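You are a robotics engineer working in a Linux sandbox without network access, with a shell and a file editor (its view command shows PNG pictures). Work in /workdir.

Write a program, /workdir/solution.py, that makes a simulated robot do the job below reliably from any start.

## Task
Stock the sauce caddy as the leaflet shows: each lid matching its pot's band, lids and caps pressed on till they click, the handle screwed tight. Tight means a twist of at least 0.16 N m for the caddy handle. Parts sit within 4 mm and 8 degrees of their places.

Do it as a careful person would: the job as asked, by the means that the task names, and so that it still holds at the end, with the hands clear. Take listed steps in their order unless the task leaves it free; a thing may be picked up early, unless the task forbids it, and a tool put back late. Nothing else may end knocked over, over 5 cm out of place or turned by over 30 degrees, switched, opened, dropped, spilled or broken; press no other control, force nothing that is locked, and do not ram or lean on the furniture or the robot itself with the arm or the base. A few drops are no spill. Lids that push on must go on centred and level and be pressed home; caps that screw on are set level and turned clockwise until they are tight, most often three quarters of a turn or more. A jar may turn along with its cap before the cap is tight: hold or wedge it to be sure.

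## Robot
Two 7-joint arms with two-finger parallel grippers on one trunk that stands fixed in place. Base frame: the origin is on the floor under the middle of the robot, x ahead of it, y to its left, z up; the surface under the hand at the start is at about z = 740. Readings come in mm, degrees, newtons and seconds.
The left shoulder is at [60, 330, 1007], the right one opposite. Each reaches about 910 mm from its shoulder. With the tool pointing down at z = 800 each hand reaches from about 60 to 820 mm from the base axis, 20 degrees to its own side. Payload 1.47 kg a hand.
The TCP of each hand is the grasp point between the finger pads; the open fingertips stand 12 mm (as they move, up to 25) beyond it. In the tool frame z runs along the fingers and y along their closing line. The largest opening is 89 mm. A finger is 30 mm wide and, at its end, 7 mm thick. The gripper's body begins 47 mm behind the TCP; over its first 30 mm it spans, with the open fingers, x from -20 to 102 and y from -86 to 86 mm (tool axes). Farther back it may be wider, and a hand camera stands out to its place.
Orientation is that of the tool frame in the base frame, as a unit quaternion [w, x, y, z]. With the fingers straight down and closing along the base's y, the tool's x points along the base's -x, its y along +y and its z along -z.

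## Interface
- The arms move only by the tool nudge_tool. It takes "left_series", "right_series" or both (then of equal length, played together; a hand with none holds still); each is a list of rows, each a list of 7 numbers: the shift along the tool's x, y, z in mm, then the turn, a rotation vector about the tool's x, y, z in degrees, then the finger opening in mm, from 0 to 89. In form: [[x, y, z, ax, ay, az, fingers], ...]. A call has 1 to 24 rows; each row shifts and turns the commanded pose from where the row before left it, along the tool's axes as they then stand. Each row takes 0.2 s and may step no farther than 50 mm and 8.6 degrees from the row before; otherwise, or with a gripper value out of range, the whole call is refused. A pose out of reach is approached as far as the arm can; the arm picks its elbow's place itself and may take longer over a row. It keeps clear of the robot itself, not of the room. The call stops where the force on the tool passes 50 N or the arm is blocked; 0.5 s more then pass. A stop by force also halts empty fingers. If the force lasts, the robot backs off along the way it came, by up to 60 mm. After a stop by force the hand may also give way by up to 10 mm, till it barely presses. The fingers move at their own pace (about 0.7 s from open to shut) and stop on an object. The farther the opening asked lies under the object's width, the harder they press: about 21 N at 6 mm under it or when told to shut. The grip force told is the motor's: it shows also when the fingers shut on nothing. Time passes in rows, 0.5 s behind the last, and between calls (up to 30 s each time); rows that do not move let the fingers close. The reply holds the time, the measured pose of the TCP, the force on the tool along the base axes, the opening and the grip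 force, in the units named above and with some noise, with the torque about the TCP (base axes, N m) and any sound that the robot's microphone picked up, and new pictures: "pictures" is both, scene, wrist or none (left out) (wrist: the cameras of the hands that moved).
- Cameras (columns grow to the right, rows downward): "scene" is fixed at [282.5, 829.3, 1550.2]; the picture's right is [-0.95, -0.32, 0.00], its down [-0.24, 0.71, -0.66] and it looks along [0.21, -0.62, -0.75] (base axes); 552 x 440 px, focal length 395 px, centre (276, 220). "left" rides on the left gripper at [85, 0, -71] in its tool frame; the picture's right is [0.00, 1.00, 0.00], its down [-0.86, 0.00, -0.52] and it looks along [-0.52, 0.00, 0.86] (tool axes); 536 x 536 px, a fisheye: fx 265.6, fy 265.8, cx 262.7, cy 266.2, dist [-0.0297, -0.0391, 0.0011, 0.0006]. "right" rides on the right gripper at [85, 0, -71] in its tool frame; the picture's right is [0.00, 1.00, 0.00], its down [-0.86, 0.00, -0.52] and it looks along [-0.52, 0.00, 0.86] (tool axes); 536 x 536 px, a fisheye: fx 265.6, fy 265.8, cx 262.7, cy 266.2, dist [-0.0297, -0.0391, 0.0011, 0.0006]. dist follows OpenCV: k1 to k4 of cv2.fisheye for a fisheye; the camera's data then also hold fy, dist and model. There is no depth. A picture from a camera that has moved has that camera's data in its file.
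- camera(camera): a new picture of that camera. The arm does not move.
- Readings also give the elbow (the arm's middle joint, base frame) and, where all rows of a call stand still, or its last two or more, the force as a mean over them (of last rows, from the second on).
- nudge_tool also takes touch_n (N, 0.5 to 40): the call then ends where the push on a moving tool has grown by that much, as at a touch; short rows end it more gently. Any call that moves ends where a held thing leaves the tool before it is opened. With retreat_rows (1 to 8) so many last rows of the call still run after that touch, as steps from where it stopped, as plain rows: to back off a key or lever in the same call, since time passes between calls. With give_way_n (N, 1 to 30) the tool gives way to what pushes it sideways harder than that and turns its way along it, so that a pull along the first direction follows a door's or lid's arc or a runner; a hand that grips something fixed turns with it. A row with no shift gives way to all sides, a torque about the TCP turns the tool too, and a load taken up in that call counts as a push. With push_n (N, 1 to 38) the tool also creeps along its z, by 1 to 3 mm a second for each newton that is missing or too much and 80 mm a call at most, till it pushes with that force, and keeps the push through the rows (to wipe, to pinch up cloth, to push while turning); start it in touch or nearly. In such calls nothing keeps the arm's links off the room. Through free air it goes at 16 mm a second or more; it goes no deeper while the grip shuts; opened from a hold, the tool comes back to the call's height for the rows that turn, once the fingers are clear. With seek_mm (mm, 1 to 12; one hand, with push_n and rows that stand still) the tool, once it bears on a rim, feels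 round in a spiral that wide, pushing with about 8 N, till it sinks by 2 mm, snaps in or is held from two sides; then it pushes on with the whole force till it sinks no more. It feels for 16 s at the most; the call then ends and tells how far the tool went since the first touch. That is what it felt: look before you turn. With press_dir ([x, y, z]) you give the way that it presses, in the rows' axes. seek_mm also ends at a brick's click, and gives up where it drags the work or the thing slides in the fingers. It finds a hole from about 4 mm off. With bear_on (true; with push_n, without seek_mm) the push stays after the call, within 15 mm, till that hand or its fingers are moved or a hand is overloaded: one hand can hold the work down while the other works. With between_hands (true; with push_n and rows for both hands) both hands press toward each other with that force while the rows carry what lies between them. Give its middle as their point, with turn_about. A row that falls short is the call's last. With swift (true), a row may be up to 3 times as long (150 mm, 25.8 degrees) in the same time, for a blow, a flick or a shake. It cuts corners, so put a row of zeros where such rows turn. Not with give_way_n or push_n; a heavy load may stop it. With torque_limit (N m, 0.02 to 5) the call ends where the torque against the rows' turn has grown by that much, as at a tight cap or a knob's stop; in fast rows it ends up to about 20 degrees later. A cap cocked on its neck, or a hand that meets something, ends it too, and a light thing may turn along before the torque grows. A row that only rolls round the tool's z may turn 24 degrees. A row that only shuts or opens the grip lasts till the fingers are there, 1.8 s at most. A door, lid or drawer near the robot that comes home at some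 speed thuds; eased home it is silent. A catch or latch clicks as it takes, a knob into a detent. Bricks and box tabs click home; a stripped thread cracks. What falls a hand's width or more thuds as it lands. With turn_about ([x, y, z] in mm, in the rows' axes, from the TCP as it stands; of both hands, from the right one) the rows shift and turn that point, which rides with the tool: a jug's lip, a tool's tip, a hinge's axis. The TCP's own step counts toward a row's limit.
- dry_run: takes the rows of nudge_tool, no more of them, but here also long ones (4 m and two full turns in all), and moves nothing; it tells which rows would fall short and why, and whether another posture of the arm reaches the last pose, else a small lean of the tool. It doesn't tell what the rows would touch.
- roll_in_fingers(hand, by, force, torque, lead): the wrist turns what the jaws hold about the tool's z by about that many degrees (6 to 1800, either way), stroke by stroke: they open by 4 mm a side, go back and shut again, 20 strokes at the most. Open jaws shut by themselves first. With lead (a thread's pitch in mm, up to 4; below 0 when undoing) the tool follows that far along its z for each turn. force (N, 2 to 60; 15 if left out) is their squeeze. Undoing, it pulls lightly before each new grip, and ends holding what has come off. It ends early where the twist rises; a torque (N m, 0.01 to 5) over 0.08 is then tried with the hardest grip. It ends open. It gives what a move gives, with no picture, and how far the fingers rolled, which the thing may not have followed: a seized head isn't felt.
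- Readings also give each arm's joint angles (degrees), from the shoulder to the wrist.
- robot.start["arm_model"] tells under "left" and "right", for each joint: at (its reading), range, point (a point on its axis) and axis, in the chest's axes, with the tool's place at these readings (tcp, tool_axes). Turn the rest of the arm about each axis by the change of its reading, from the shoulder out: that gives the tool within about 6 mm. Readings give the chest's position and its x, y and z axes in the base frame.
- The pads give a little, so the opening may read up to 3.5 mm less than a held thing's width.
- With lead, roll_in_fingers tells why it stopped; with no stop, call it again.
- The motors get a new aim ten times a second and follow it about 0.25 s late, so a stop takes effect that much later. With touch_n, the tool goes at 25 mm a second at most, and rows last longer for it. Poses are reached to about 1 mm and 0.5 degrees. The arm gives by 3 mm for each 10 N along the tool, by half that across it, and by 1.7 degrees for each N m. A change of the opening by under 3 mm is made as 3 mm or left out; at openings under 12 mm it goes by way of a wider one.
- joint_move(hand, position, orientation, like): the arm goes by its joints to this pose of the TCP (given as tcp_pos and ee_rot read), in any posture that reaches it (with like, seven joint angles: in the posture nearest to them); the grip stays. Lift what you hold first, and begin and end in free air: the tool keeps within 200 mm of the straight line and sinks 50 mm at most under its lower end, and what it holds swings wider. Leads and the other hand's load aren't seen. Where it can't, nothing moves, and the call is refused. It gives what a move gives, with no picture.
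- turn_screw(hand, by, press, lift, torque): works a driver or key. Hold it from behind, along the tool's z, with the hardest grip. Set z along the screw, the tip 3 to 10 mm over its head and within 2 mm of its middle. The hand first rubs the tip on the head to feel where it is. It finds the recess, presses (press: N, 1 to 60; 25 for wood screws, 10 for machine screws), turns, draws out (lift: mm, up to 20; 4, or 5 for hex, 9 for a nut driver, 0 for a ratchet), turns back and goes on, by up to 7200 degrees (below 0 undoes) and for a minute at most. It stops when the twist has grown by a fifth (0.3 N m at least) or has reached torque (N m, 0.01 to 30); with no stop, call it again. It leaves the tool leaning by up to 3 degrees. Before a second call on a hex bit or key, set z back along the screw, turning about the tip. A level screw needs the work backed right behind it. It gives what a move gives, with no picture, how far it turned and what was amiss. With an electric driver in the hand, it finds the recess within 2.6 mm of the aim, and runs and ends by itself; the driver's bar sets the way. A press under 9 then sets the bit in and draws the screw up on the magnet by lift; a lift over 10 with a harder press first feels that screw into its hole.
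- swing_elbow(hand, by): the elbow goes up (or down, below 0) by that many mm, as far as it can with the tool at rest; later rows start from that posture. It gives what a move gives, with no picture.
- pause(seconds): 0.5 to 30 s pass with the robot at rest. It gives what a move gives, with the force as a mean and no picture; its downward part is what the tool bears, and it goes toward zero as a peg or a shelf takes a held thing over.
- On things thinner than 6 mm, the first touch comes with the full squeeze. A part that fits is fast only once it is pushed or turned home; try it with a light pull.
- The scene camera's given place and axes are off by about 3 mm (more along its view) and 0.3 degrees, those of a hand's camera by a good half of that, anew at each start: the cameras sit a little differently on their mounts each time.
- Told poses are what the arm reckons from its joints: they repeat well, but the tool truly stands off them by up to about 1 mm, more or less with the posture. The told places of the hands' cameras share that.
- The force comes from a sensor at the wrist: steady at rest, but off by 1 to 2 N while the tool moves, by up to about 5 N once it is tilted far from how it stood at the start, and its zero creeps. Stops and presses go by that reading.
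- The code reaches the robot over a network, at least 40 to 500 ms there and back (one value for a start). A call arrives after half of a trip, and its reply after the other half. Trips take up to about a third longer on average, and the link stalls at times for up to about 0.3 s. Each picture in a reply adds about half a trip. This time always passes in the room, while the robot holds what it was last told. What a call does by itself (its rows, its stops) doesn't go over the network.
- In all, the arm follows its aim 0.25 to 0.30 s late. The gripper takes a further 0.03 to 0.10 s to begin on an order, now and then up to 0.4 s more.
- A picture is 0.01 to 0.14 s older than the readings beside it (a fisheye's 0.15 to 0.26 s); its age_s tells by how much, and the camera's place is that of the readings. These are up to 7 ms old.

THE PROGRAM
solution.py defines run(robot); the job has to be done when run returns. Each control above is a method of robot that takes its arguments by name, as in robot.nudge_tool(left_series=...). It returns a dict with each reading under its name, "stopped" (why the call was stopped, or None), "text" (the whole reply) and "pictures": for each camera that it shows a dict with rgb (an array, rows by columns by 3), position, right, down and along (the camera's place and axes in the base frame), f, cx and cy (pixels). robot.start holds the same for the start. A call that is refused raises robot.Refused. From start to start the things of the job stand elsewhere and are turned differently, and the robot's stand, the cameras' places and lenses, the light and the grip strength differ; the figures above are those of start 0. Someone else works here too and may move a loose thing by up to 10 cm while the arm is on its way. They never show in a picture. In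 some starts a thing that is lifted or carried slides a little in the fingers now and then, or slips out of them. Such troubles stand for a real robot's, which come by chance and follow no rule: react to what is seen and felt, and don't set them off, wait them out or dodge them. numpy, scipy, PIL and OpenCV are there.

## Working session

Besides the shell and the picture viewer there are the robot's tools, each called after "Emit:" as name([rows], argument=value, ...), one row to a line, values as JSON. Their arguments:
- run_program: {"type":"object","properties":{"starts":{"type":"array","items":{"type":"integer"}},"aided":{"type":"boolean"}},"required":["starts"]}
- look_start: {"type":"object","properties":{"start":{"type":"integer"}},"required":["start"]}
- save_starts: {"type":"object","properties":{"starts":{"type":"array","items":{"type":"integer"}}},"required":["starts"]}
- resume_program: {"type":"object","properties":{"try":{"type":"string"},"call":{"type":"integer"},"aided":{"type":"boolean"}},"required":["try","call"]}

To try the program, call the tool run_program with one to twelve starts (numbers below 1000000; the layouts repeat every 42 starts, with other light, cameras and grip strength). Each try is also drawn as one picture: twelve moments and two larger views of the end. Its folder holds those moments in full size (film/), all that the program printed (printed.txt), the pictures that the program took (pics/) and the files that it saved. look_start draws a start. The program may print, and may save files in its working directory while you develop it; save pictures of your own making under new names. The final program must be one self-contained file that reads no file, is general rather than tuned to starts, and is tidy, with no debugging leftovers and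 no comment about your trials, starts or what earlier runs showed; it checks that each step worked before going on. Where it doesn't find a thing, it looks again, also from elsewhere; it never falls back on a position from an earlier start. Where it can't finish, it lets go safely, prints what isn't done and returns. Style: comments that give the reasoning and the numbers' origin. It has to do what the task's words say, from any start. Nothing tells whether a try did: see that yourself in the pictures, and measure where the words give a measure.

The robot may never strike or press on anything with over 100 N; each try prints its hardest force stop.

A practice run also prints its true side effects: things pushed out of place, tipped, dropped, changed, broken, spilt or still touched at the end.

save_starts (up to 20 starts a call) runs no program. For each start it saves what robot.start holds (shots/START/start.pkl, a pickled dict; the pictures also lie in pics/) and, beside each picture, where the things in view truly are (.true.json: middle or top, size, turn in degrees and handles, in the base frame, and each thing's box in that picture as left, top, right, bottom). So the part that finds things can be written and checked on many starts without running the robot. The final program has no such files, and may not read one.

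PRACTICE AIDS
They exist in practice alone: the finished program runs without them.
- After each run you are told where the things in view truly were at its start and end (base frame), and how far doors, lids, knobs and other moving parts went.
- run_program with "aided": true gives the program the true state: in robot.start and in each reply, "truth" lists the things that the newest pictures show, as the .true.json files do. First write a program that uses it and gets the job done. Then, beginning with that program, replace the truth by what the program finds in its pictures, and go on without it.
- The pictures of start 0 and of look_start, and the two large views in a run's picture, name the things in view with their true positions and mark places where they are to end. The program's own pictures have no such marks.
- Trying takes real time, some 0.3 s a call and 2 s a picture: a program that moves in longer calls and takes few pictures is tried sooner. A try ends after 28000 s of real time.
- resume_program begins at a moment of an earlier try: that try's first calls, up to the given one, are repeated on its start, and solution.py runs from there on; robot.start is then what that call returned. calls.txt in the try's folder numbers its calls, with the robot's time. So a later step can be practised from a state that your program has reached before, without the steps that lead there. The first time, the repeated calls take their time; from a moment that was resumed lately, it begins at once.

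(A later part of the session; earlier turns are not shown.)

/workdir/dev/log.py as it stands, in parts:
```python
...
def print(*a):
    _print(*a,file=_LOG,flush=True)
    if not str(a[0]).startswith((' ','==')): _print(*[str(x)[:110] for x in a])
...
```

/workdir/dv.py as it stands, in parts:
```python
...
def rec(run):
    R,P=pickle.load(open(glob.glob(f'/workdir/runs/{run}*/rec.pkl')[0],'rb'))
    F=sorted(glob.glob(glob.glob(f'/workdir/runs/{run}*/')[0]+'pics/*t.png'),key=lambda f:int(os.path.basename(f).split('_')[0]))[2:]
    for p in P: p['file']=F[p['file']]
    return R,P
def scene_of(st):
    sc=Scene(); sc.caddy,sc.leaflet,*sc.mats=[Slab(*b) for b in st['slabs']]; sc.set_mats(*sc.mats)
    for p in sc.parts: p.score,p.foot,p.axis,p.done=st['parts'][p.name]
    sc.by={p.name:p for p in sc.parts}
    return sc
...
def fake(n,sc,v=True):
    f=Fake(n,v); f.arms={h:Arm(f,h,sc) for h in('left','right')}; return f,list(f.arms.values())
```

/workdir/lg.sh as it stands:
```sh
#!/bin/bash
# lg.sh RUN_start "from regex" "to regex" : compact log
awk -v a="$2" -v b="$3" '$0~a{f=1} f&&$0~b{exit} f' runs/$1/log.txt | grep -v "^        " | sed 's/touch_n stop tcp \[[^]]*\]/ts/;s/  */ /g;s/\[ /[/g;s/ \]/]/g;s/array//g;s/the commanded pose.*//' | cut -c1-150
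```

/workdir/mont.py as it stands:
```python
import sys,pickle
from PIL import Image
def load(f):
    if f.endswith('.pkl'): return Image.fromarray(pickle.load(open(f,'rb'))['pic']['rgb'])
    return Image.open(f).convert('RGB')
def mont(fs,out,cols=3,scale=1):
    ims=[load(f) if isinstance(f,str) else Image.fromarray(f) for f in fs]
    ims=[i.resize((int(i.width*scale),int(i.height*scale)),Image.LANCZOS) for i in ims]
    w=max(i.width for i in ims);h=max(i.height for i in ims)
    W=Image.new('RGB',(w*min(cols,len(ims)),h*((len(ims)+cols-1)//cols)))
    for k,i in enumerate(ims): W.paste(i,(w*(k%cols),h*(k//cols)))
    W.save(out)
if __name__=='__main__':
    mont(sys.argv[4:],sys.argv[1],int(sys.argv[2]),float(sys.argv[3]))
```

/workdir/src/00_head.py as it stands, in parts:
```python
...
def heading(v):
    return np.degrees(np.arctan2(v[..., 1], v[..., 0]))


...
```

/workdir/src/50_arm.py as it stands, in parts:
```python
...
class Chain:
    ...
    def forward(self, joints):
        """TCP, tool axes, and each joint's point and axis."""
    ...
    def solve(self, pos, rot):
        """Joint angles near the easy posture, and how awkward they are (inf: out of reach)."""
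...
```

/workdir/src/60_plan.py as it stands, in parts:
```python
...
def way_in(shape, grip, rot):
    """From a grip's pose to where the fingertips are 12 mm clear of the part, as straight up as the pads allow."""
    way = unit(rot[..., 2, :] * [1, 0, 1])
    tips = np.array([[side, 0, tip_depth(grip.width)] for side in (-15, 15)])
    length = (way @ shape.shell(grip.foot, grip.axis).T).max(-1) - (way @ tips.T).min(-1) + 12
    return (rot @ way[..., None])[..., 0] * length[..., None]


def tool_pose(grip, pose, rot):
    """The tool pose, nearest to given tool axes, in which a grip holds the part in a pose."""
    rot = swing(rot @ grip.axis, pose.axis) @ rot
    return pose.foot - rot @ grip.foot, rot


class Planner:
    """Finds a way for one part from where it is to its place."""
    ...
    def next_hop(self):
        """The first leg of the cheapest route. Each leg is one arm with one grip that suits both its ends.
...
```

View /workdir/runs/024_start93/film.png

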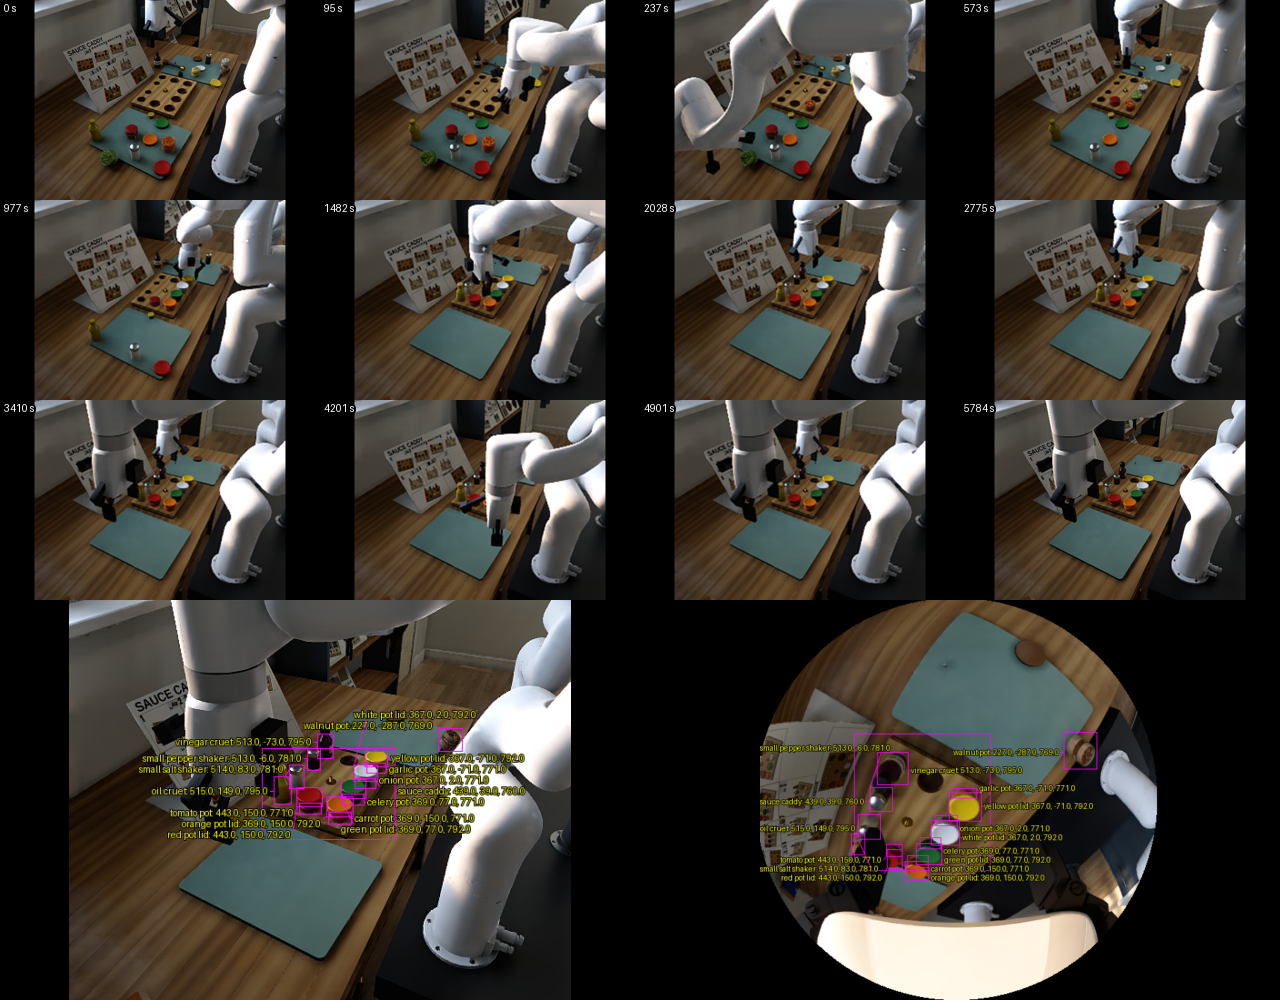

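```bash
cd /workdir && ./lg.sh 024_start93 "== handle" "zzz" | head -32; echo; ./lg.sh 024_start101 "== oil cruet" "== vinegar cruet" | cut -c1-130 | head -60
```

```text
== handle call 713 t 1570 cpu 132
 refit[167] handle True 0.57->0.59 foot [441.4 -214.7 761.5] tilt 88 moved 0.8
 hop right slant 55 w 31 foot [-102.6 0. 91.3] lean 33->55 to (([398.8, 267.1, 750.]), ([0., 0., 1.]))
 glance[169] True [-1.2 0.1 0.1] 
 touch_n tcp [575.3 -232.2 781.9] foot None F [0.3 -0.5 0.1] T [7. 0. -2.] w 42.5
 picked [-103. 0. 91.4] 55.0 w 32.0
 heard thud # 736
 STOP # 736 stopped (right hand): the held thing left the tool; 
handle: stopped (right hand): the held thing left the tool; 
 heard thud, thud # 737
== handle call 739 t 1626 cpu 138
 FINDCADDY [0.2 -0. 0.] 0.13148636064568175
 refit[171] handle False 0.59->0.59 foot [400.3 265. 750.] tilt 0 moved 0.0
 identify[172] handle 0.59 [400 264 819] 0 MISSING handle
 identify[173] walnut pot 0.49 [226 -286 769] 22; walnut lid 0.57 [415 -376 755] 2; handle 0.22 [474 -123 777] 108 
 refit[174] handle False 0.22->0.22 foot [540.5 -116.8 798.8] tilt 108 moved 0.0
 identify[175] handle 0.22 [474 -123 777] 108 MISSING handle
 identify[176] walnut pot 0.47 [226 -286 769] 22; walnut lid 0.56 [415 -376 755] 0; handle 0.20 [407 -122 758] 92 
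 refit[177] handle False 0.20->0.20 foot [338.5 -120.4 761.1] tilt 92 moved 0.0
 identify[178] handle 0.20 [407 -122 758] 92 MISSING handle
 identify[179] walnut pot 0.46 [226 -287 768] 22; walnut lid 0.58 [415 -376 756] 3; handle 0.21 [432 -15 774] 99 
 refit[180] handle True 0.21->0.20 foot [441.1 46.9 765.3] tilt 99 moved 22.8
 NOHOP[182]
 NOHOP[183]
 DRAG
 ts foot None F [-0.5 1.3 1.1] T [-18. -5. 3.] w 0.0
 touch_n tcp [440.6 71.7 802.5] foot None F [-0.2 1. 0.1] T [-16. -4. 3.] w 0.0
 refit[184] handle False 0.20->0.20 foot [441.1 46.9 765.3] tilt 99 moved 0.0
 identify[185] handle 0.20 [439 -21 754] 99 MISSING handle
 identify[186] walnut pot 0.49 [227 -286 769] 22; walnut lid 0.58 [415 -376 755] 0; handle 0.17 [582 29 761] 95 
 refit[187] handle False 0.17->0.17 foot [584.5 97.9 768.2] tilt 95 moved 0.0
 identify[188] handle 0.17 [582 29 761] 95 MISSING handle

== oil cruet call 558 t 1279 cpu 104
 refit[138] oil cruet True 0.54->0.57 foot [616.5 441.4 750.] tilt 0 moved 0.5 err [-0.5 0.4 -0.] ttilt 0
 hop left slant 0 w 39 foot [-0. 0. 58.1] lean 0->0 to None
 glance[140] True [0. 0.1 -0.] err [-0.5 0.5 -0.] ttilt 0
 touch_n tcp [617.1 441. 808.1] foot None F [0.1 0.9 1.1] T [-14. 2. 1.] w 50.8
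 picked [-0.7 -0. 58.4] -0.1 w 39.6
 heard thud # 573
 STOP # 573 stopped (left hand): the held thing left the tool; 
oil cruet: stopped (left hand): the held thing left the tool; 
== oil cruet call 576 t 1311 cpu 107
 FINDCADDY [-0.4 0.1 0.] 0.15271761547275656
 refit[142] oil cruet False 0.57->0.57 foot [615.8 441.4 750.] tilt 0 moved 0.0 err [-293.2 40.4 37.] ttilt 90
 identify[143] oil cruet 0.57 [615 441 797] 0 MISSING oil cruet
 identify[144] oil cruet 0.14 [626 86 843] 16; vinegar cruet 0.34 [693 -193 787] 0; oil cap 0.47 [530 577 753] 88; vinegar cap 0.3
 refit[145] oil cruet False 0.14->0.14 foot [639.5 88.4 798.4] tilt 16 moved 0.0 err [-282.3 -314.7 83.6] ttilt 90
 identify[146] oil cruet 0.14 [626 86 843] 16 MISSING oil cruet
 identify[147] oil cruet 0.12 [519 609 762] 104; vinegar cruet 0.36 [694 -193 787] 0; oil cap 0.48 [531 575 753] 93; vinegar cap 0
 refit[148] oil cruet False 0.12->0.12 foot [519.9 564.2 774.4] tilt 104 moved 0.0 err [-389.6 208.7 2.7] ttilt 90
 identify[149] oil cruet 0.12 [519 609 762] 104 MISSING oil cruet
 identify[150] oil cruet 0.13 [567 -84 769] 90; vinegar cruet 0.34 [694 -193 787] 0; oil cap 0.44 [530 575 753] 25; vinegar cap 0.
 refit[151] oil cruet False 0.13->0.13 foot [572.2 -131.2 769.6] tilt 90 moved 0.0 err [-341.8 -485.4 9.6] ttilt 90
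 identify[152] oil cruet 0.13 [567 -84 769] 90 MISSING oil cruet
 identify[153] oil cruet 0.16 [650 55 845] 42; vinegar cruet 0.35 [694 -192 787] 0; oil cap 0.45 [531 577 754] 80; vinegar cap 0.3
 refit[154] oil cruet False 0.16->0.16 foot [659.7 85.8 810.4] tilt 42 moved 0.0 err [-258.1 -345.2 85.5] ttilt 90
 identify[155] oil cruet 0.16 [650 55 845] 42 MISSING oil cruet
 identify[156] oil cruet 0.18 [627 85 847] 31; vinegar cruet 0.35 [694 -192 787] 0; oil cap 0.47 [531 577 753] 87; vinegar cap 0.3
 refit[157] oil cruet False 0.18->0.18 foot [651.4 84.6 807.5] tilt 31 moved 0.0 err [-281.5 -315.4 88.] ttilt 90
 identify[158] oil cruet 0.18 [627 85 847] 31 MISSING oil cruet
 identify[159] oil cruet 0.13 [524 609 762] 105; vinegar cruet 0.35 [694 -193 787] 0; oil cap 0.48 [531 575 753] 94; vinegar cap 0
 refit[160] oil cruet False 0.13->0.13 foot [522.7 563.8 774.7] tilt 105 moved 0.0 err [-384.9 208.3 2.8] ttilt 90
 identify[161] oil cruet 0.13 [524 609 762] 105 MISSING oil cruet
oil cruet: it was not found
== oil cruet call 889 t 1971 cpu 202
 FINDCADDY [-0.1 -0.1 0.] 0.019931649198213826
 identify[163] oil cruet 0.12 [632 93 817] 98; vinegar cruet 0.34 [694 -193 787] 0; oil cap 0.46 [530 576 753] 89; vinegar cap 0.3
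 refit[164] oil cruet False 0.12->0.12 foot [656. 53.4 823.7] tilt 98 moved 0.0 err [-276. -307.2 57.1] ttilt 90
 identify[165] oil cruet 0.12 [632 93 817] 98 MISSING oil cruet
 identify[166] oil cruet 0.14 [563 576 761] 88; vinegar cruet 0.35 [694 -193 787] 0; oil cap 0.47 [530 577 753] 87; vinegar cap 0.
 refit[167] oil cruet False 0.14->0.14 foot [610.7 573.7 759.6] tilt 88 moved 0.0 err [-345.2 175.1 1.3] ttilt 90
 identify[168] oil cruet 0.14 [563 576 761] 88 MISSING oil cruet
 identify[169] oil cruet 0.17 [624 86 844] 15; vinegar cruet 0.36 [694 -192 787] 0; oil cap 0.48 [531 575 753] 94; vinegar cap 0.4
 refit[170] oil cruet False 0.17->0.17 foot [636.6 90.7 799.3] tilt 15 moved 0.0 err [-284.2 -314.5 84.6] ttilt 90
 identify[171] oil cruet 0.17 [624 86 844] 15 MISSING oil cruet
 identify[172] oil cruet 0.13 [567 -84 769] 90; vinegar cruet 0.34 [694 -193 787] 0; oil cap 0.44 [530 575 753] 23; vinegar cap 0.
 refit[173] oil cruet False 0.13->0.13 foot [572.2 -130.9 769.6] tilt 90 moved 0.0 err [-341.7 -485.1 9.6] ttilt 90
 identify[174] oil cruet 0.13 [567 -84 769] 90 MISSING oil cruet
 identify[175] oil cruet 0.15 [526 603 768] 91; vinegar cruet 0.35 [694 -193 787] 0; oil cap 0.47 [531 576 753] 92; vinegar cap 0.
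 refit[176] oil cruet False 0.15->0.15 foot [524.3 556.5 769.6] tilt 91 moved 0.0 err [-382.9 202.5 8.8] ttilt 90
 refit[177] oil cap False 0.47->0.47 foot [532. 585.3 753.8] tilt 92 moved 0.0
 identify[178] oil cruet 0.15 [526 603 768] 91; oil cap 0.43 [530 575 753] 94 MISSING oil cruet
 identify[179] oil cruet 0.13 [565 575 762] 102; vinegar cruet 0.35 [694 -192 787] 0; oil cap 0.46 [530 577 753] 86; vinegar cap 0
 refit[180] oil cruet False 0.13->0.13 foot [611.4 576.4 771.8] tilt 102 moved 0.0 err [-343.6 174.9 2.2] ttilt 90
 identify[181] oil cruet 0.13 [565 575 762] 102 MISSING oil cruet
 identify[182] oil cruet 0.18 [626 85 845] 17; vinegar cruet 0.35 [694 -192 787] 0; oil cap 0.47 [530 576 753] 93; vinegar cap 0.4
 refit[183] oil cruet False 0.18->0.18 foot [640.2 84.2 800.8] tilt 17 moved 0.0 err [-282.6 -315.7 85.7] ttilt 90
 identify[184] oil cruet 0.18 [626 85 845] 17 MISSING oil cruet
oil cruet: it was not found
== oil cruet call 1244 t 2707 cpu 310
 FINDCADDY [0. 0.1 0.] 0.029986590347384833
 identify[186] oil cruet 0.18 None 17; vinegar cruet 0.35 [694 -193 787] 0; oil cap 0.45 [531 578 754] 79; vinegar cap 0.36 [345 -
```

```bash
cd /workdir
for d in runs/02[2-4]_*; do echo "$d: $(grep -v '^ \|^==' $d/log.txt | cut -c1-60 | sort | uniq -c | sed 's/  */ /g' | tr '\n' ';')"; done
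```

```text
runs/022_start105:  1 END 737 2761.00559592247 215.277051232; 1 The caddy is stocked.; 1 salt shaker: it was moved;
runs/022_start106: 
runs/022_start112: 
runs/022_start120:  1 END 718 2589.4276003837585 203.156618208; 1 The caddy is stocked.;
runs/022_start122: 
runs/022_start123: 
runs/022_start85:  1 END 763 2781.1134498119354 244.921206742; 1 The caddy is stocked.; 1 walnut pot: it was moved;
runs/022_start89: 
runs/022_start92:  1 END 776 2909.9028737545013 256.302653578; 1 The caddy is stocked.; 1 carrot pot: stopped in row 4 (left hand): the held thing lef;
runs/022_start93: 
runs/022_start95:  1 END 740 2766.425555706024 222.533835804; 1 The caddy is stocked.;
runs/022_start99: 
runs/023_start106:  1 END 1237 2917.1815185546875 256.705594537; 1 Not done: oil cruet, oil cap; 1 handle: stopped in row 4 (left hand): the held thing left th; 6 oil cruet: refused: it found no way there; nothing moved; 2 vinegar cap: it did not go onto its seat; 1 vinegar cap: refused: it found no way there; nothing moved;
runs/023_start112:  1 END 1262 2783.954113006592 204.750551478; 1 Not done: oil cap; 4 oil cap: it did not go onto its seat; 1 oil cap: its seat is not where it was; 1 oil cap: stopped (left hand): the held thing left the tool; ; 1 oil cap: the fingers met something; 1 oil cap: the hand fell short of a pose; 1 onion pot: stopped (right hand): the held thing left the too; 2 vinegar cap: its seat is not where it was; 1 vinegar cruet: stopped (right hand): the held thing left the;
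runs/023_start122:  1 END 735 1601.1489398479462 134.71841353; 1 The caddy is stocked.;
runs/023_start123:  1 END 749 1737.9444043636322 136.771334264; 1 The caddy is stocked.;
runs/023_start89:  1 END 676 1506.7652938365936 118.268709966; 1 The caddy is stocked.;
runs/023_start99:  1 END 725 1641.5379049777985 147.020242117; 1 The caddy is stocked.;
runs/024_start101:  1 END 1867 4124.718083143234 548.48195564; 1 Not done: oil cruet, oil cap; 1 garlic pot: stopped in row 4 (left hand): the held thing lef; 2 oil cruet: it is out of reach; 3 oil cruet: it was not found; 1 oil cruet: stopped (left hand): the held thing left the tool;
runs/024_start106:  1 END 898 2215.3229207992554 187.499028596; 1 The caddy is stocked.; 1 handle: stopped in row 4 (left hand): the held thing left th; 1 salt shaker: the hand fell short of a pose;
runs/024_start112:  1 END 824 1936.5756368637085 168.764338155; 1 The caddy is stocked.; 1 handle: stopped in row 5 (right hand): the held thing left t; 2 oil cap: the fingers met something;
runs/024_start114:  1 END 855 2133.1536848545074 181.20346523; 1 The caddy is stocked.; 1 vinegar cap: the fingers did not close on it;
runs/024_start87:  1 END 732 1715.6581914424896 133.58361108; 1 The caddy is stocked.; 1 tomato pot: stopped in row 4 (left hand): the held thing lef;
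runs/024_start93:  1 END 2618 5556.915952205658 833.782654001; 1 Not done: walnut pot, walnut lid, handle; 1 handle: it was moved; 4 handle: it was not found; 1 handle: stopped (right hand): the held thing left the tool; ; 6 walnut pot: the hand fell short of a pose;
runs/024_start96:  1 END 747 1834.9894325733185 161.92252888; 1 The caddy is stocked.; 1 garlic pot: stopped in row 4 (left hand): the held thing lef; 1 vinegar cruet: stopped (right hand): the held thing left the;
```

```bash
cd /workdir && sed -n 730,752p runs/024_start93/calls.txt | tr '\n' ';'; echo; sed -n 569,580p runs/024_start101/calls.txt | tr '\n' ';'; cat > t20.py <<'E'
from dv import *
ims=[]
for run,k in (('024_start93',171),('024_start101',142)):
    R,P=rec(run)
    F=sorted(glob.glob(f'runs/{run}/pics/*t.png'),key=lambda f:int(os.path.basename(f).split('_')[0]))
    i=[os.path.basename(f) for f in F].index(os.path.basename(P[R[k][2][0]]['file']))
    sc=scene_of(R[k][3]); print([ (m.middle,heading(m.axes[:,0])) for m in sc.mats],sc.caddy.middle, sc.leaflet.middle,heading(sc.leaflet.axes[:,0]))
    for f in F[i-2:i+2]: ims.append(cv2.resize(cv2.imread(f),(400,400)))
cv2.imwrite('v/a.png',np.vstack([np.hstack(ims[:4]),np.hstack(ims[4:])]))
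E
python3 t20.py
```

```text
730 1445.0 s nudge_tool;731 1446.3 s nudge_tool;732 1447.9 s nudge_tool;733 1449.2 s joint_move;734 1450.9 s joint_move;735 1453.3 s joint_move;736 1455.2 s joint_move;737 1456.7 s nudge_tool;738 1458.5 s nudge_tool;739 1459.4 s nudge_tool;740 1462.4 s joint_move;741 1465.2 s joint_move;742 1466.9 s nudge_tool;743 1468.1 s nudge_tool;744 1473.9 s joint_move;745 1475.1 s nudge_tool;746 1481.9 s joint_move;747 1483.0 s nudge_tool;748 1486.4 s joint_move;749 1487.6 s nudge_tool;750 1491.0 s joint_move;751 1492.1 s nudge_tool;752 1502.2 s joint_move;
569 1101.0 s nudge_tool;570 1105.1 s nudge_tool;571 1107.1 s nudge_tool;572 1108.7 s nudge_tool;573 1109.5 s joint_move;574 1110.8 s nudge_tool;575 1111.7 s nudge_tool;576 1112.7 s nudge_tool;577 1115.5 s joint_move;578 1117.1 s nudge_tool;579 1118.2 s nudge_tool;580 1124.1 s joint_move;[(array([398.91, 347.28, 745.  ]), np.float64(-3.651432254229329)), (array([ 401.99, -266.48,  745.  ]), np.float64(-1.2670418268690424))] [438.98  40.   752.  ] [684.38  62.72 877.86] -6.830530784218218
[(array([484.06, 434.16, 745.  ]), np.float64(-2.824646627608457)), (array([ 503.12, -179.58,  745.  ]), np.float64(0.11014255577928908))] [536.77 156.58 752.  ] [835.71  49.34 877.86] 3.278347619960392
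```

View /workdir/v/a.png

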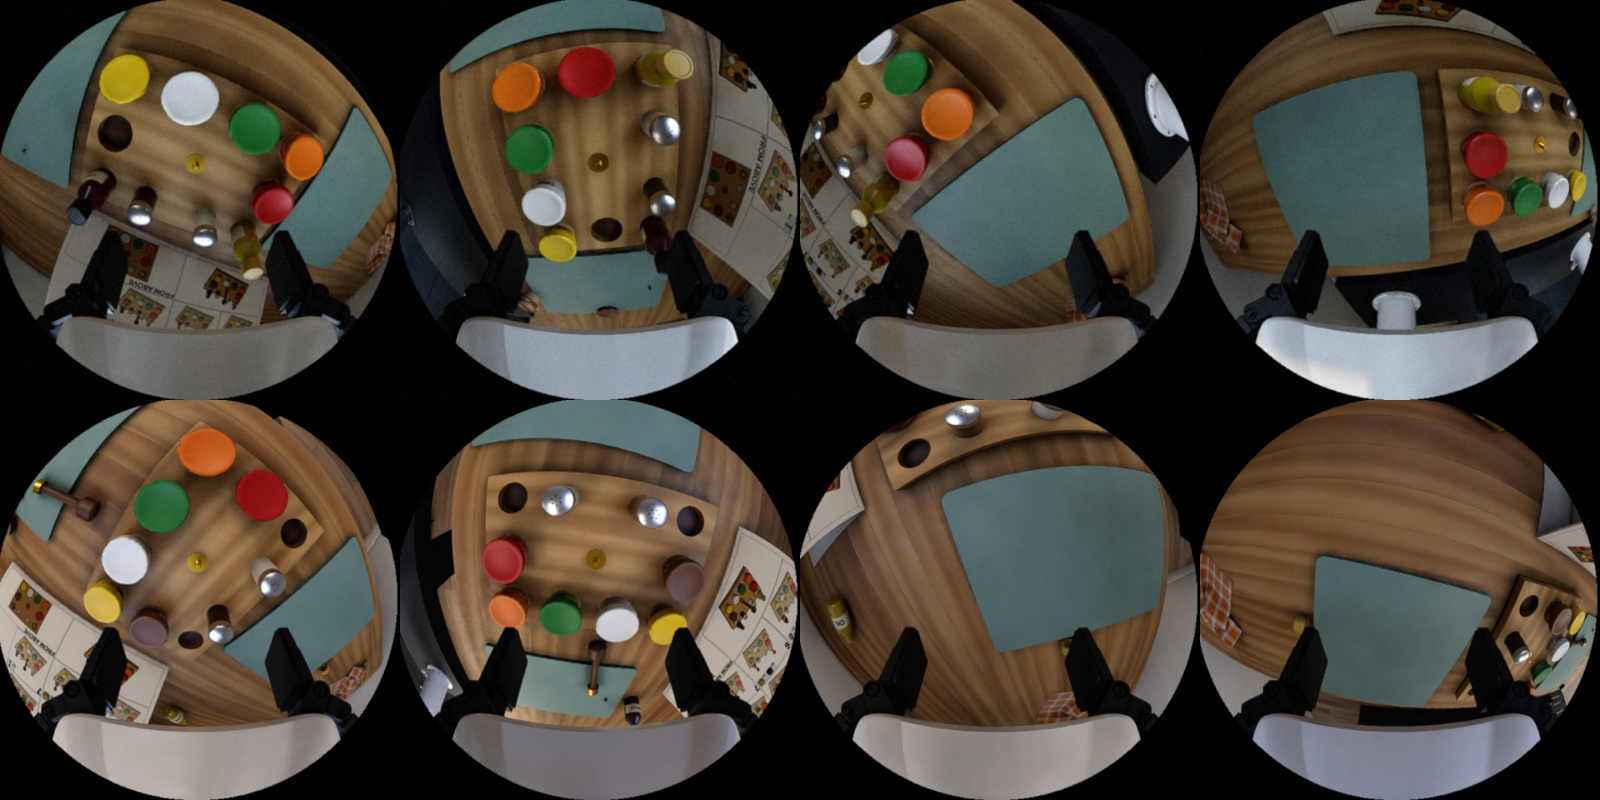

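```bash
cd /workdir && for d in runs/02[2-4]_*; do awk -v d=$(basename $d) '/^   hop/{h=$2" "$3" "$4} /^[a-z].*left th/{print d, substr($0,1,45), h; f=1; n=0} f&&/refit/{n++; if(n==1||$0~/True/){s=$0; gsub(/  */," ",s); sub(/.*(True|False)/,"",s); print "     ",($0~/True/?"T":"F"),substr(s,12,80)}; if($0~/True/)f=0}' $d/log.txt; done
```

```text
022_start92 carrot pot: stopped in row 4 (left hand): the left slant 0
      T  foot [380.9 496.4 750. ] tilt 0 moved 7.2 err [-1.1 -0.6 -0.1] ttilt 0
023_start106 handle: stopped in row 4 (left hand): the hel left slant -36
      T  foot [ 647.6 -333.6 761.2] tilt 87 moved 90.7
023_start112 onion pot: stopped (right hand): the held thi right slant 0
      T  foot [ 436.8 -268.5 750. ] tilt 0 moved 43.7 err [ 0.8 0.5 -0.1] ttilt 0
023_start112 vinegar cruet: stopped (right hand): the held right slant -36
      F  foot [ 572. -356.2 740. ] tilt 0 moved 0.0 err [109. 37.8 17. ] ttilt 90
      T  foot [ 478.4 -348.8 769.6] tilt 90 moved 1.8 err [ 0.4 0.7 -0. ] ttilt 90
023_start112 oil cap: stopped (left hand): the held thing  left slant -36
      T  foot [465.7 198.3 750. ] tilt 0 moved 10.1
024_start101 garlic pot: stopped in row 4 (left hand): the left slant 0
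      T  foot [453.7 -92.3 750. ] tilt 0 moved 10.3 err [-0.3 0.7 -0.1] ttilt 0
024_start101 oil cruet: stopped (left hand): the held thin left slant 0
      F  foot [615.8 441.4 750. ] tilt 0 moved 0.0 err [-293.2 40.4 37. ] ttilt 90
      T  foot [892.4 357. 759.6] tilt 90 moved 46.5 err [-0.1 0. -0. ] ttilt 90
024_start106 handle: stopped in row 4 (left hand): the hel left slant -36
      T  foot [ 636.2 -330.8 761.2] tilt 88 moved 99.4
024_start112 handle: stopped in row 5 (right hand): the he right slant 90
      T  foot [ 537.9 -280.3 762.1] tilt 93 moved 132.5
024_start87 tomato pot: stopped in row 4 (left hand): the left slant 0
      T  foot [370.1 333.8 750. ] tilt 0 moved 4.5 err [ 0.1 -0.2 -0.1] ttilt 0
024_start93 handle: stopped (right hand): the held thing  right slant 55
      F  foot [400.3 265. 750. ] tilt 0 moved 0.0
      T  foot [441.1 46.9 765.3] tilt 99 moved 22.8
024_start96 garlic pot: stopped in row 4 (left hand): the left slant 0
      T  foot [467.5 -99.9 750. ] tilt 0 moved 4.2 err [-0.5 -0.9 -0.1] ttilt 0
024_start96 vinegar cruet: stopped (right hand): the held right slant 0
      T  foot [ 440. -102.3 750. ] tilt 0 moved 7.9 err [ 0. -0.3 0. ] ttilt 0
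```

```bash
cd /workdir && for r in 023_start106 024_start106 024_start112; do ./lg.sh $r "== handle" "zzz" | grep -v "touch_n\|FINDC\|^==" | head -11 | cut -c1-110; echo; done; grep -h -A12 "== handle" runs/02[1-4]_*/log.txt | grep "hop" | awk '{print $4,$6}' | sort | uniq -c
```

```text
 refit[216] handle True 0.48->0.48 foot [786.8 -405.8 751.3] tilt 88 moved 1.0
 hop right slant 252 w 22 foot [15.1 0. 15.] lean 20->18 to (([650.3, -336.1, 765.4]), ([-0.7, 0.7, 0.]))
 glance[218] True [-0. -0.1 -0.] 
 picked [15.9 0. 16.1] 252.1 w 23.2
 grip[219] d [-0. -0.1 0.3] da [-0.2 -0.2 -0.7] 
 ts foot [650.1 -335.6 761.7] F [-1.1 -1. 0.8] T [16. -13. -9.] w 23.2
 refit[220] handle True 0.48->0.64 foot [649.9 -335.4 761.2] tilt 88 moved 2.2
 hop left slant -36 w 31 foot [70.5 0. 120.4] lean 52->36 to (([501.3, 426.2, 750.]), ([0., 0., 1.]))
 glance[222] True [-0.1 -0.8 0.] 
 picked [70.7 0. 120.4] -36.2 w 31.6
 STOP # 1178 stopped in row 4 (left hand): the held thing left the tool; 

 refit[187] handle True 0.48->0.49 foot [786.9 -406.1 751.3] tilt 88 moved 2.4
 hop right slant 252 w 22 foot [13.6 0. 15.5] lean 20->18 to (([650.7, -336. , 765.4]), ([-0.7, 0.7, 0.]))
 glance[189] True [-0.7 -1.1 -0.] 
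 picked [12.8 0. 16.2] 252.3 w 23.2
 grip[190] d [-0.4 -0.4 -0.3] da [-0.1 0.2 -0.4] 
 ts foot [651.3 -336.6 762.3] F [-1.9 -0.4 0.1] T [3. -24. -6.] w 23.2
 refit[191] handle True 0.49->0.62 foot [650.9 -335.5 761.2] tilt 88 moved 1.7
 hop left slant -36 w 31 foot [70.5 0. 120.4] lean 52->36 to (([498.8, 346.2, 750.]), ([0., 0., 1.]))
 glance[193] True [-0.5 -1.2 0.] 
 picked [69.7 0. 120.1] -35.9 w 32.0
 STOP # 840 stopped in row 4 (left hand): the held thing left the tool; 

 refit[182] handle True 0.56->0.53 foot [491.7 -260.1 762.1] tilt 93 moved 0.8
 hop right slant 90 w 31 foot [-125. 0. 11.8] lean 3->0 to (([299. , -378.7, 765.4]), ([0.7, 0.7, 0.]))
 glance[184] True [1. -0.9 0.1] 
 picked [-125.2 -0. 10.8] 90.2 w 31.6
 STOP # 768 stopped in row 5 (right hand): the held thing left the tool; 
handle: stopped in row 5 (right hand): the held thing left the tool; 
 refit[186] handle True 0.53->0.48 foot [537.9 -280.3 762.1] tilt 93 moved 132.5
 hop right slant 55 w 14 foot [-55.6 0. 62.9] lean 40->55 to (([400., 209., 750.]), ([0., 0., 1.]))
 glance[188] True [1.3 -1.7 0.1] 
 picked [-56.4 0. 63.2] 54.9 w 14.0
 grip[189] d [1.2 -0. -1.7] da [0.2 0. 0.3] 

      1 -36 14
     15 -36 31
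      2 -55 14
      4 -55 31
      2 -72 14
      1 -90 31
     11 0 31
      2 252 22
      1 55 14
      1 55 31
      1 72 22
      1 72 31
      3 90 31
```

```bash
cd /workdir
./lg.sh 024_start112 "== oil cap" "== vinegar cap" | grep -v "FINDC" | head -22 | cut -c1-120; echo; ./lg.sh 024_start114 "== vinegar cap" "== handle" | grep -v "FINDC" | head -14 | cut -c1-120; echo; ./lg.sh 024_start106 "== salt" "== pepper" | grep -v "FINDC" | head -14 | cut -c1-120
```

```text
== oil cap call 563 t 1290 cpu 109
 refit[148] oil cap True 0.34->0.39 foot [415. 152.9 753.1] tilt 87 moved 0.7
 hop right slant -72 w 27 foot [18.3 0. 24.4] lean 15->18 to (([466.3, 213.3, 763.3]), ([-0.7, -0.7, 0.]))
 glance[150] True [-0.1 -0.5 0.] 
 touch_n tcp [416.5 129.3 771.7] foot None F [0.5 -0.2 -0.1] T [8. 6. 5.] w 38.4
 picked [17.5 -0. 24.] -72.0 w 26.4
 grip[151] d [0.3 0.2 0.1] da [0. 0.1 -0.1] 
 ts foot [466.4 213.6 763.8] F [0. -0.3 -0.2] T [11. -4. 2.] w 26.4
 refit[152] oil cap True 0.39->0.49 foot [468.6 213.3 763.3] tilt 90 moved 2.2
 hop right slant -36 w 27 foot [5.9 0. 35.3] lean 54->36 to (([348.1, -249.8, 750.]), ([0., 0., 1.]))
 glance[154] True [0.5 0.1 0.] 
 touch_n tcp [447.6 194.6 788.] foot None F [0.5 0.1 -0.9] T [10. -6. 7.] w 38.8
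oil cap: the fingers met something
== oil cap call 606 t 1384 cpu 126
 refit[156] oil cap True 0.49->0.48 foot [468.6 213.3 763.5] tilt 91 moved 0.5
 hop right slant -36 w 27 foot [5.9 0. 35.3] lean 55->36 to (([348.1, -249.8, 750.]), ([0., 0., 1.]))
 glance[158] True [0.3 0. 0.] 
 touch_n tcp [449.2 196. 791.6] foot None F [1. 0.1 -0.4] T [6. 0. 11.] w 38.8
oil cap: the fingers met something
== oil cap call 633 t 1432 cpu 134
 refit[160] oil cap True 0.48->0.48 foot [468.4 212.9 763.3] tilt 90 moved 0.6
 hop right slant -36 w 27 foot [5.9 0. 35.3] lean 54->36 to (([348.1, -249.8, 750.]), ([0., 0., 1.]))

== vinegar cap call 593 t 1435 cpu 111
 refit[159] vinegar cap True 0.24->0.33 foot [422.4 -149.8 762.2] tilt 112 moved 4.9
 hop left slant 235 w 27 foot [0.8 0. 21.7] lean 13->35 to (([476.7, 260.1, 763.3]), ([-1., 0., 0.]))
 glance[161] True [0.4 -0.6 0.] 
 touch_n tcp [423.5 -155.7 784.3] foot None F [-0.4 -0.6 0.6] T [7. -5. -1.] w 38.7
vinegar cap: the fingers did not close on it
== vinegar cap call 609 t 1476 cpu 123
 refit[163] vinegar cap True 0.33->0.36 foot [421.2 -126.7 753.2] tilt 90 moved 8.7
 hop right slant -36 w 27 foot [0.6 0. 28.] lean 54->54 to (([476.7, 260.1, 763.3]), ([-1., 0., 0.]))
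 glance[165] True [-0.4 0.4 0.] 
 touch_n tcp [421.3 -149.2 769.8] foot None F [0. 0.5 -0.6] T [2. -1. 0.] w 38.7
 picked [0.3 -0. 28.4] -36.1 w 26.8
 grip[166] d [0.3 0. 0.1] da [0.3 -0.1 -0.2] 
 ts foot [476.7 260.5 762.9] F [0.8 0.7 0.4] T [-5. 3. -8.] w 26.8

== salt shaker call 476 t 1179 cpu 93
 refit[114] salt shaker True 0.53->0.58 foot [650.2 348.9 750.] tilt 0 moved 0.2 err [0.2 -0.1 0.2] ttilt 0
 hop left slant 0 w 31 foot [-0. 0. 50.7] lean 0->0 to None
 glance[116] True [-0.4 -0. 0.] err [-0.2 -0.1 0.2] ttilt 0
 touch_n tcp [650.3 348.9 800.7] foot None F [0.3 -0.1 0.] T [-1. 4. 3.] w 43.2
 picked [-0.5 0. 50.7] 0.1 w 31.6
 grip[117] d [0.3 0.1 4.6] da [-3. -0.1 0.1] [-2.4 -0.1 -0.9]
 aim[118] [719.9 71. 748.] d [2. -3. 0.] 
salt shaker: the hand fell short of a pose
 grip[119] d [1.4 -0.1 2.1] da [1.9 0.2 -0.1] [0.1 -0.2 0.9]
 ts foot [649.9 349.2 750.7] F [0.8 -0.2 0.5] T [2. 9. 3.] w 31.6
== salt shaker call 506 t 1242 cpu 96
 refit[121] salt shaker True 0.58->0.60 foot [649.5 349.2 750.] tilt 0 moved 0.8 err [-0.5 0.2 0.2] ttilt 0
 hop left slant 0 w 31 foot [-0. 0. 50.7] lean 0->0 to None
```

```bash
cd /workdir && cat > t20.py <<'E'
from dv import *
R,P=rec('024_start112')
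sc=scene_of(R[154][3]); f,arms=fake(112,sc)
p=sc.by['oil cap']
h=Planner(sc,arms,p).next_hop()
pos,rot=tool_pose(h.grip,p,h.take)
print(h.arm.name,pos,rot)
for q in (pos,pos+way_in(p.shape,h.grip,rot)):
    j,a=h.arm.chain.solve(q,rot); print(q,j,a)
print(h.arm.chain.forward(j)[2][0]); print(h.arm.chain.range)
E
python3 t20.py; ./lg.sh 024_start112 "refit.160" "== vinegar cap" | head -8 | cut -c1-120; sed -n 600,606p runs/024_start112/calls.txt
```

```text
right [445.74 190.89 779.28] [[ 0.42  0.7   0.58]
 [ 0.41 -0.72  0.57]
 [ 0.81 -0.   -0.59]]
[445.74 190.89 779.28] [[ 62.66  45.87  -3.41 119.28  18.25 -39.1   -2.83]] [0.04]
[445.74 190.89 815.38] [[ 63.59  39.83  -4.11 121.65  19.86 -35.56  -4.61]] [0.05]
[[  59.9  -330.   1007.  ]
 [  59.9  -330.   1007.  ]
 [ 143.33 -161.97 1232.01]
 [ 164.65 -127.6  1198.5 ]
 [ 266.74   24.52  898.9 ]
 [ 266.74   24.52  898.9 ]
 [ 358.99  106.12  903.29]]
[[-175.  175.]
 [-116.  118.]
 [-175.  175.]
 [  -3.  181.]
 [-175.  175.]
 [ -95.  178.]
 [-175.  175.]]
 refit[160] oil cap True 0.48->0.48 foot [468.4 212.9 763.3] tilt 90 moved 0.6
 hop right slant -36 w 27 foot [5.9 0. 35.3] lean 54->36 to (([348.1, -249.8, 750.]), ([0., 0., 1.]))
 glance[162] True [0.5 0.3 0.] 
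 STOP # 656 stopped in row 8 (right hand): the arm was blocked (hand on something outside); 
 ts foot None F [0.8 0. -0.4] T [6. 0. 12.] w 38.4
 picked [3.5 0. 37.1] -36.0 w 26.8
 grip[163] d [4.5 -0. -5.] da [-0.3 0.1 0.2] 
 ts foot [348.2 -249.6 752.1] F [0.4 -0.5 0.4] T [9. 2. 0.] w 26.8
600 1161.7 s joint_move
601 1163.0 s nudge_tool
602 1164.1 s nudge_tool
603 1166.6 s nudge_tool
604 1167.7 s nudge_tool
605 1168.6 s nudge_tool
606 1170.2 s nudge_tool
```

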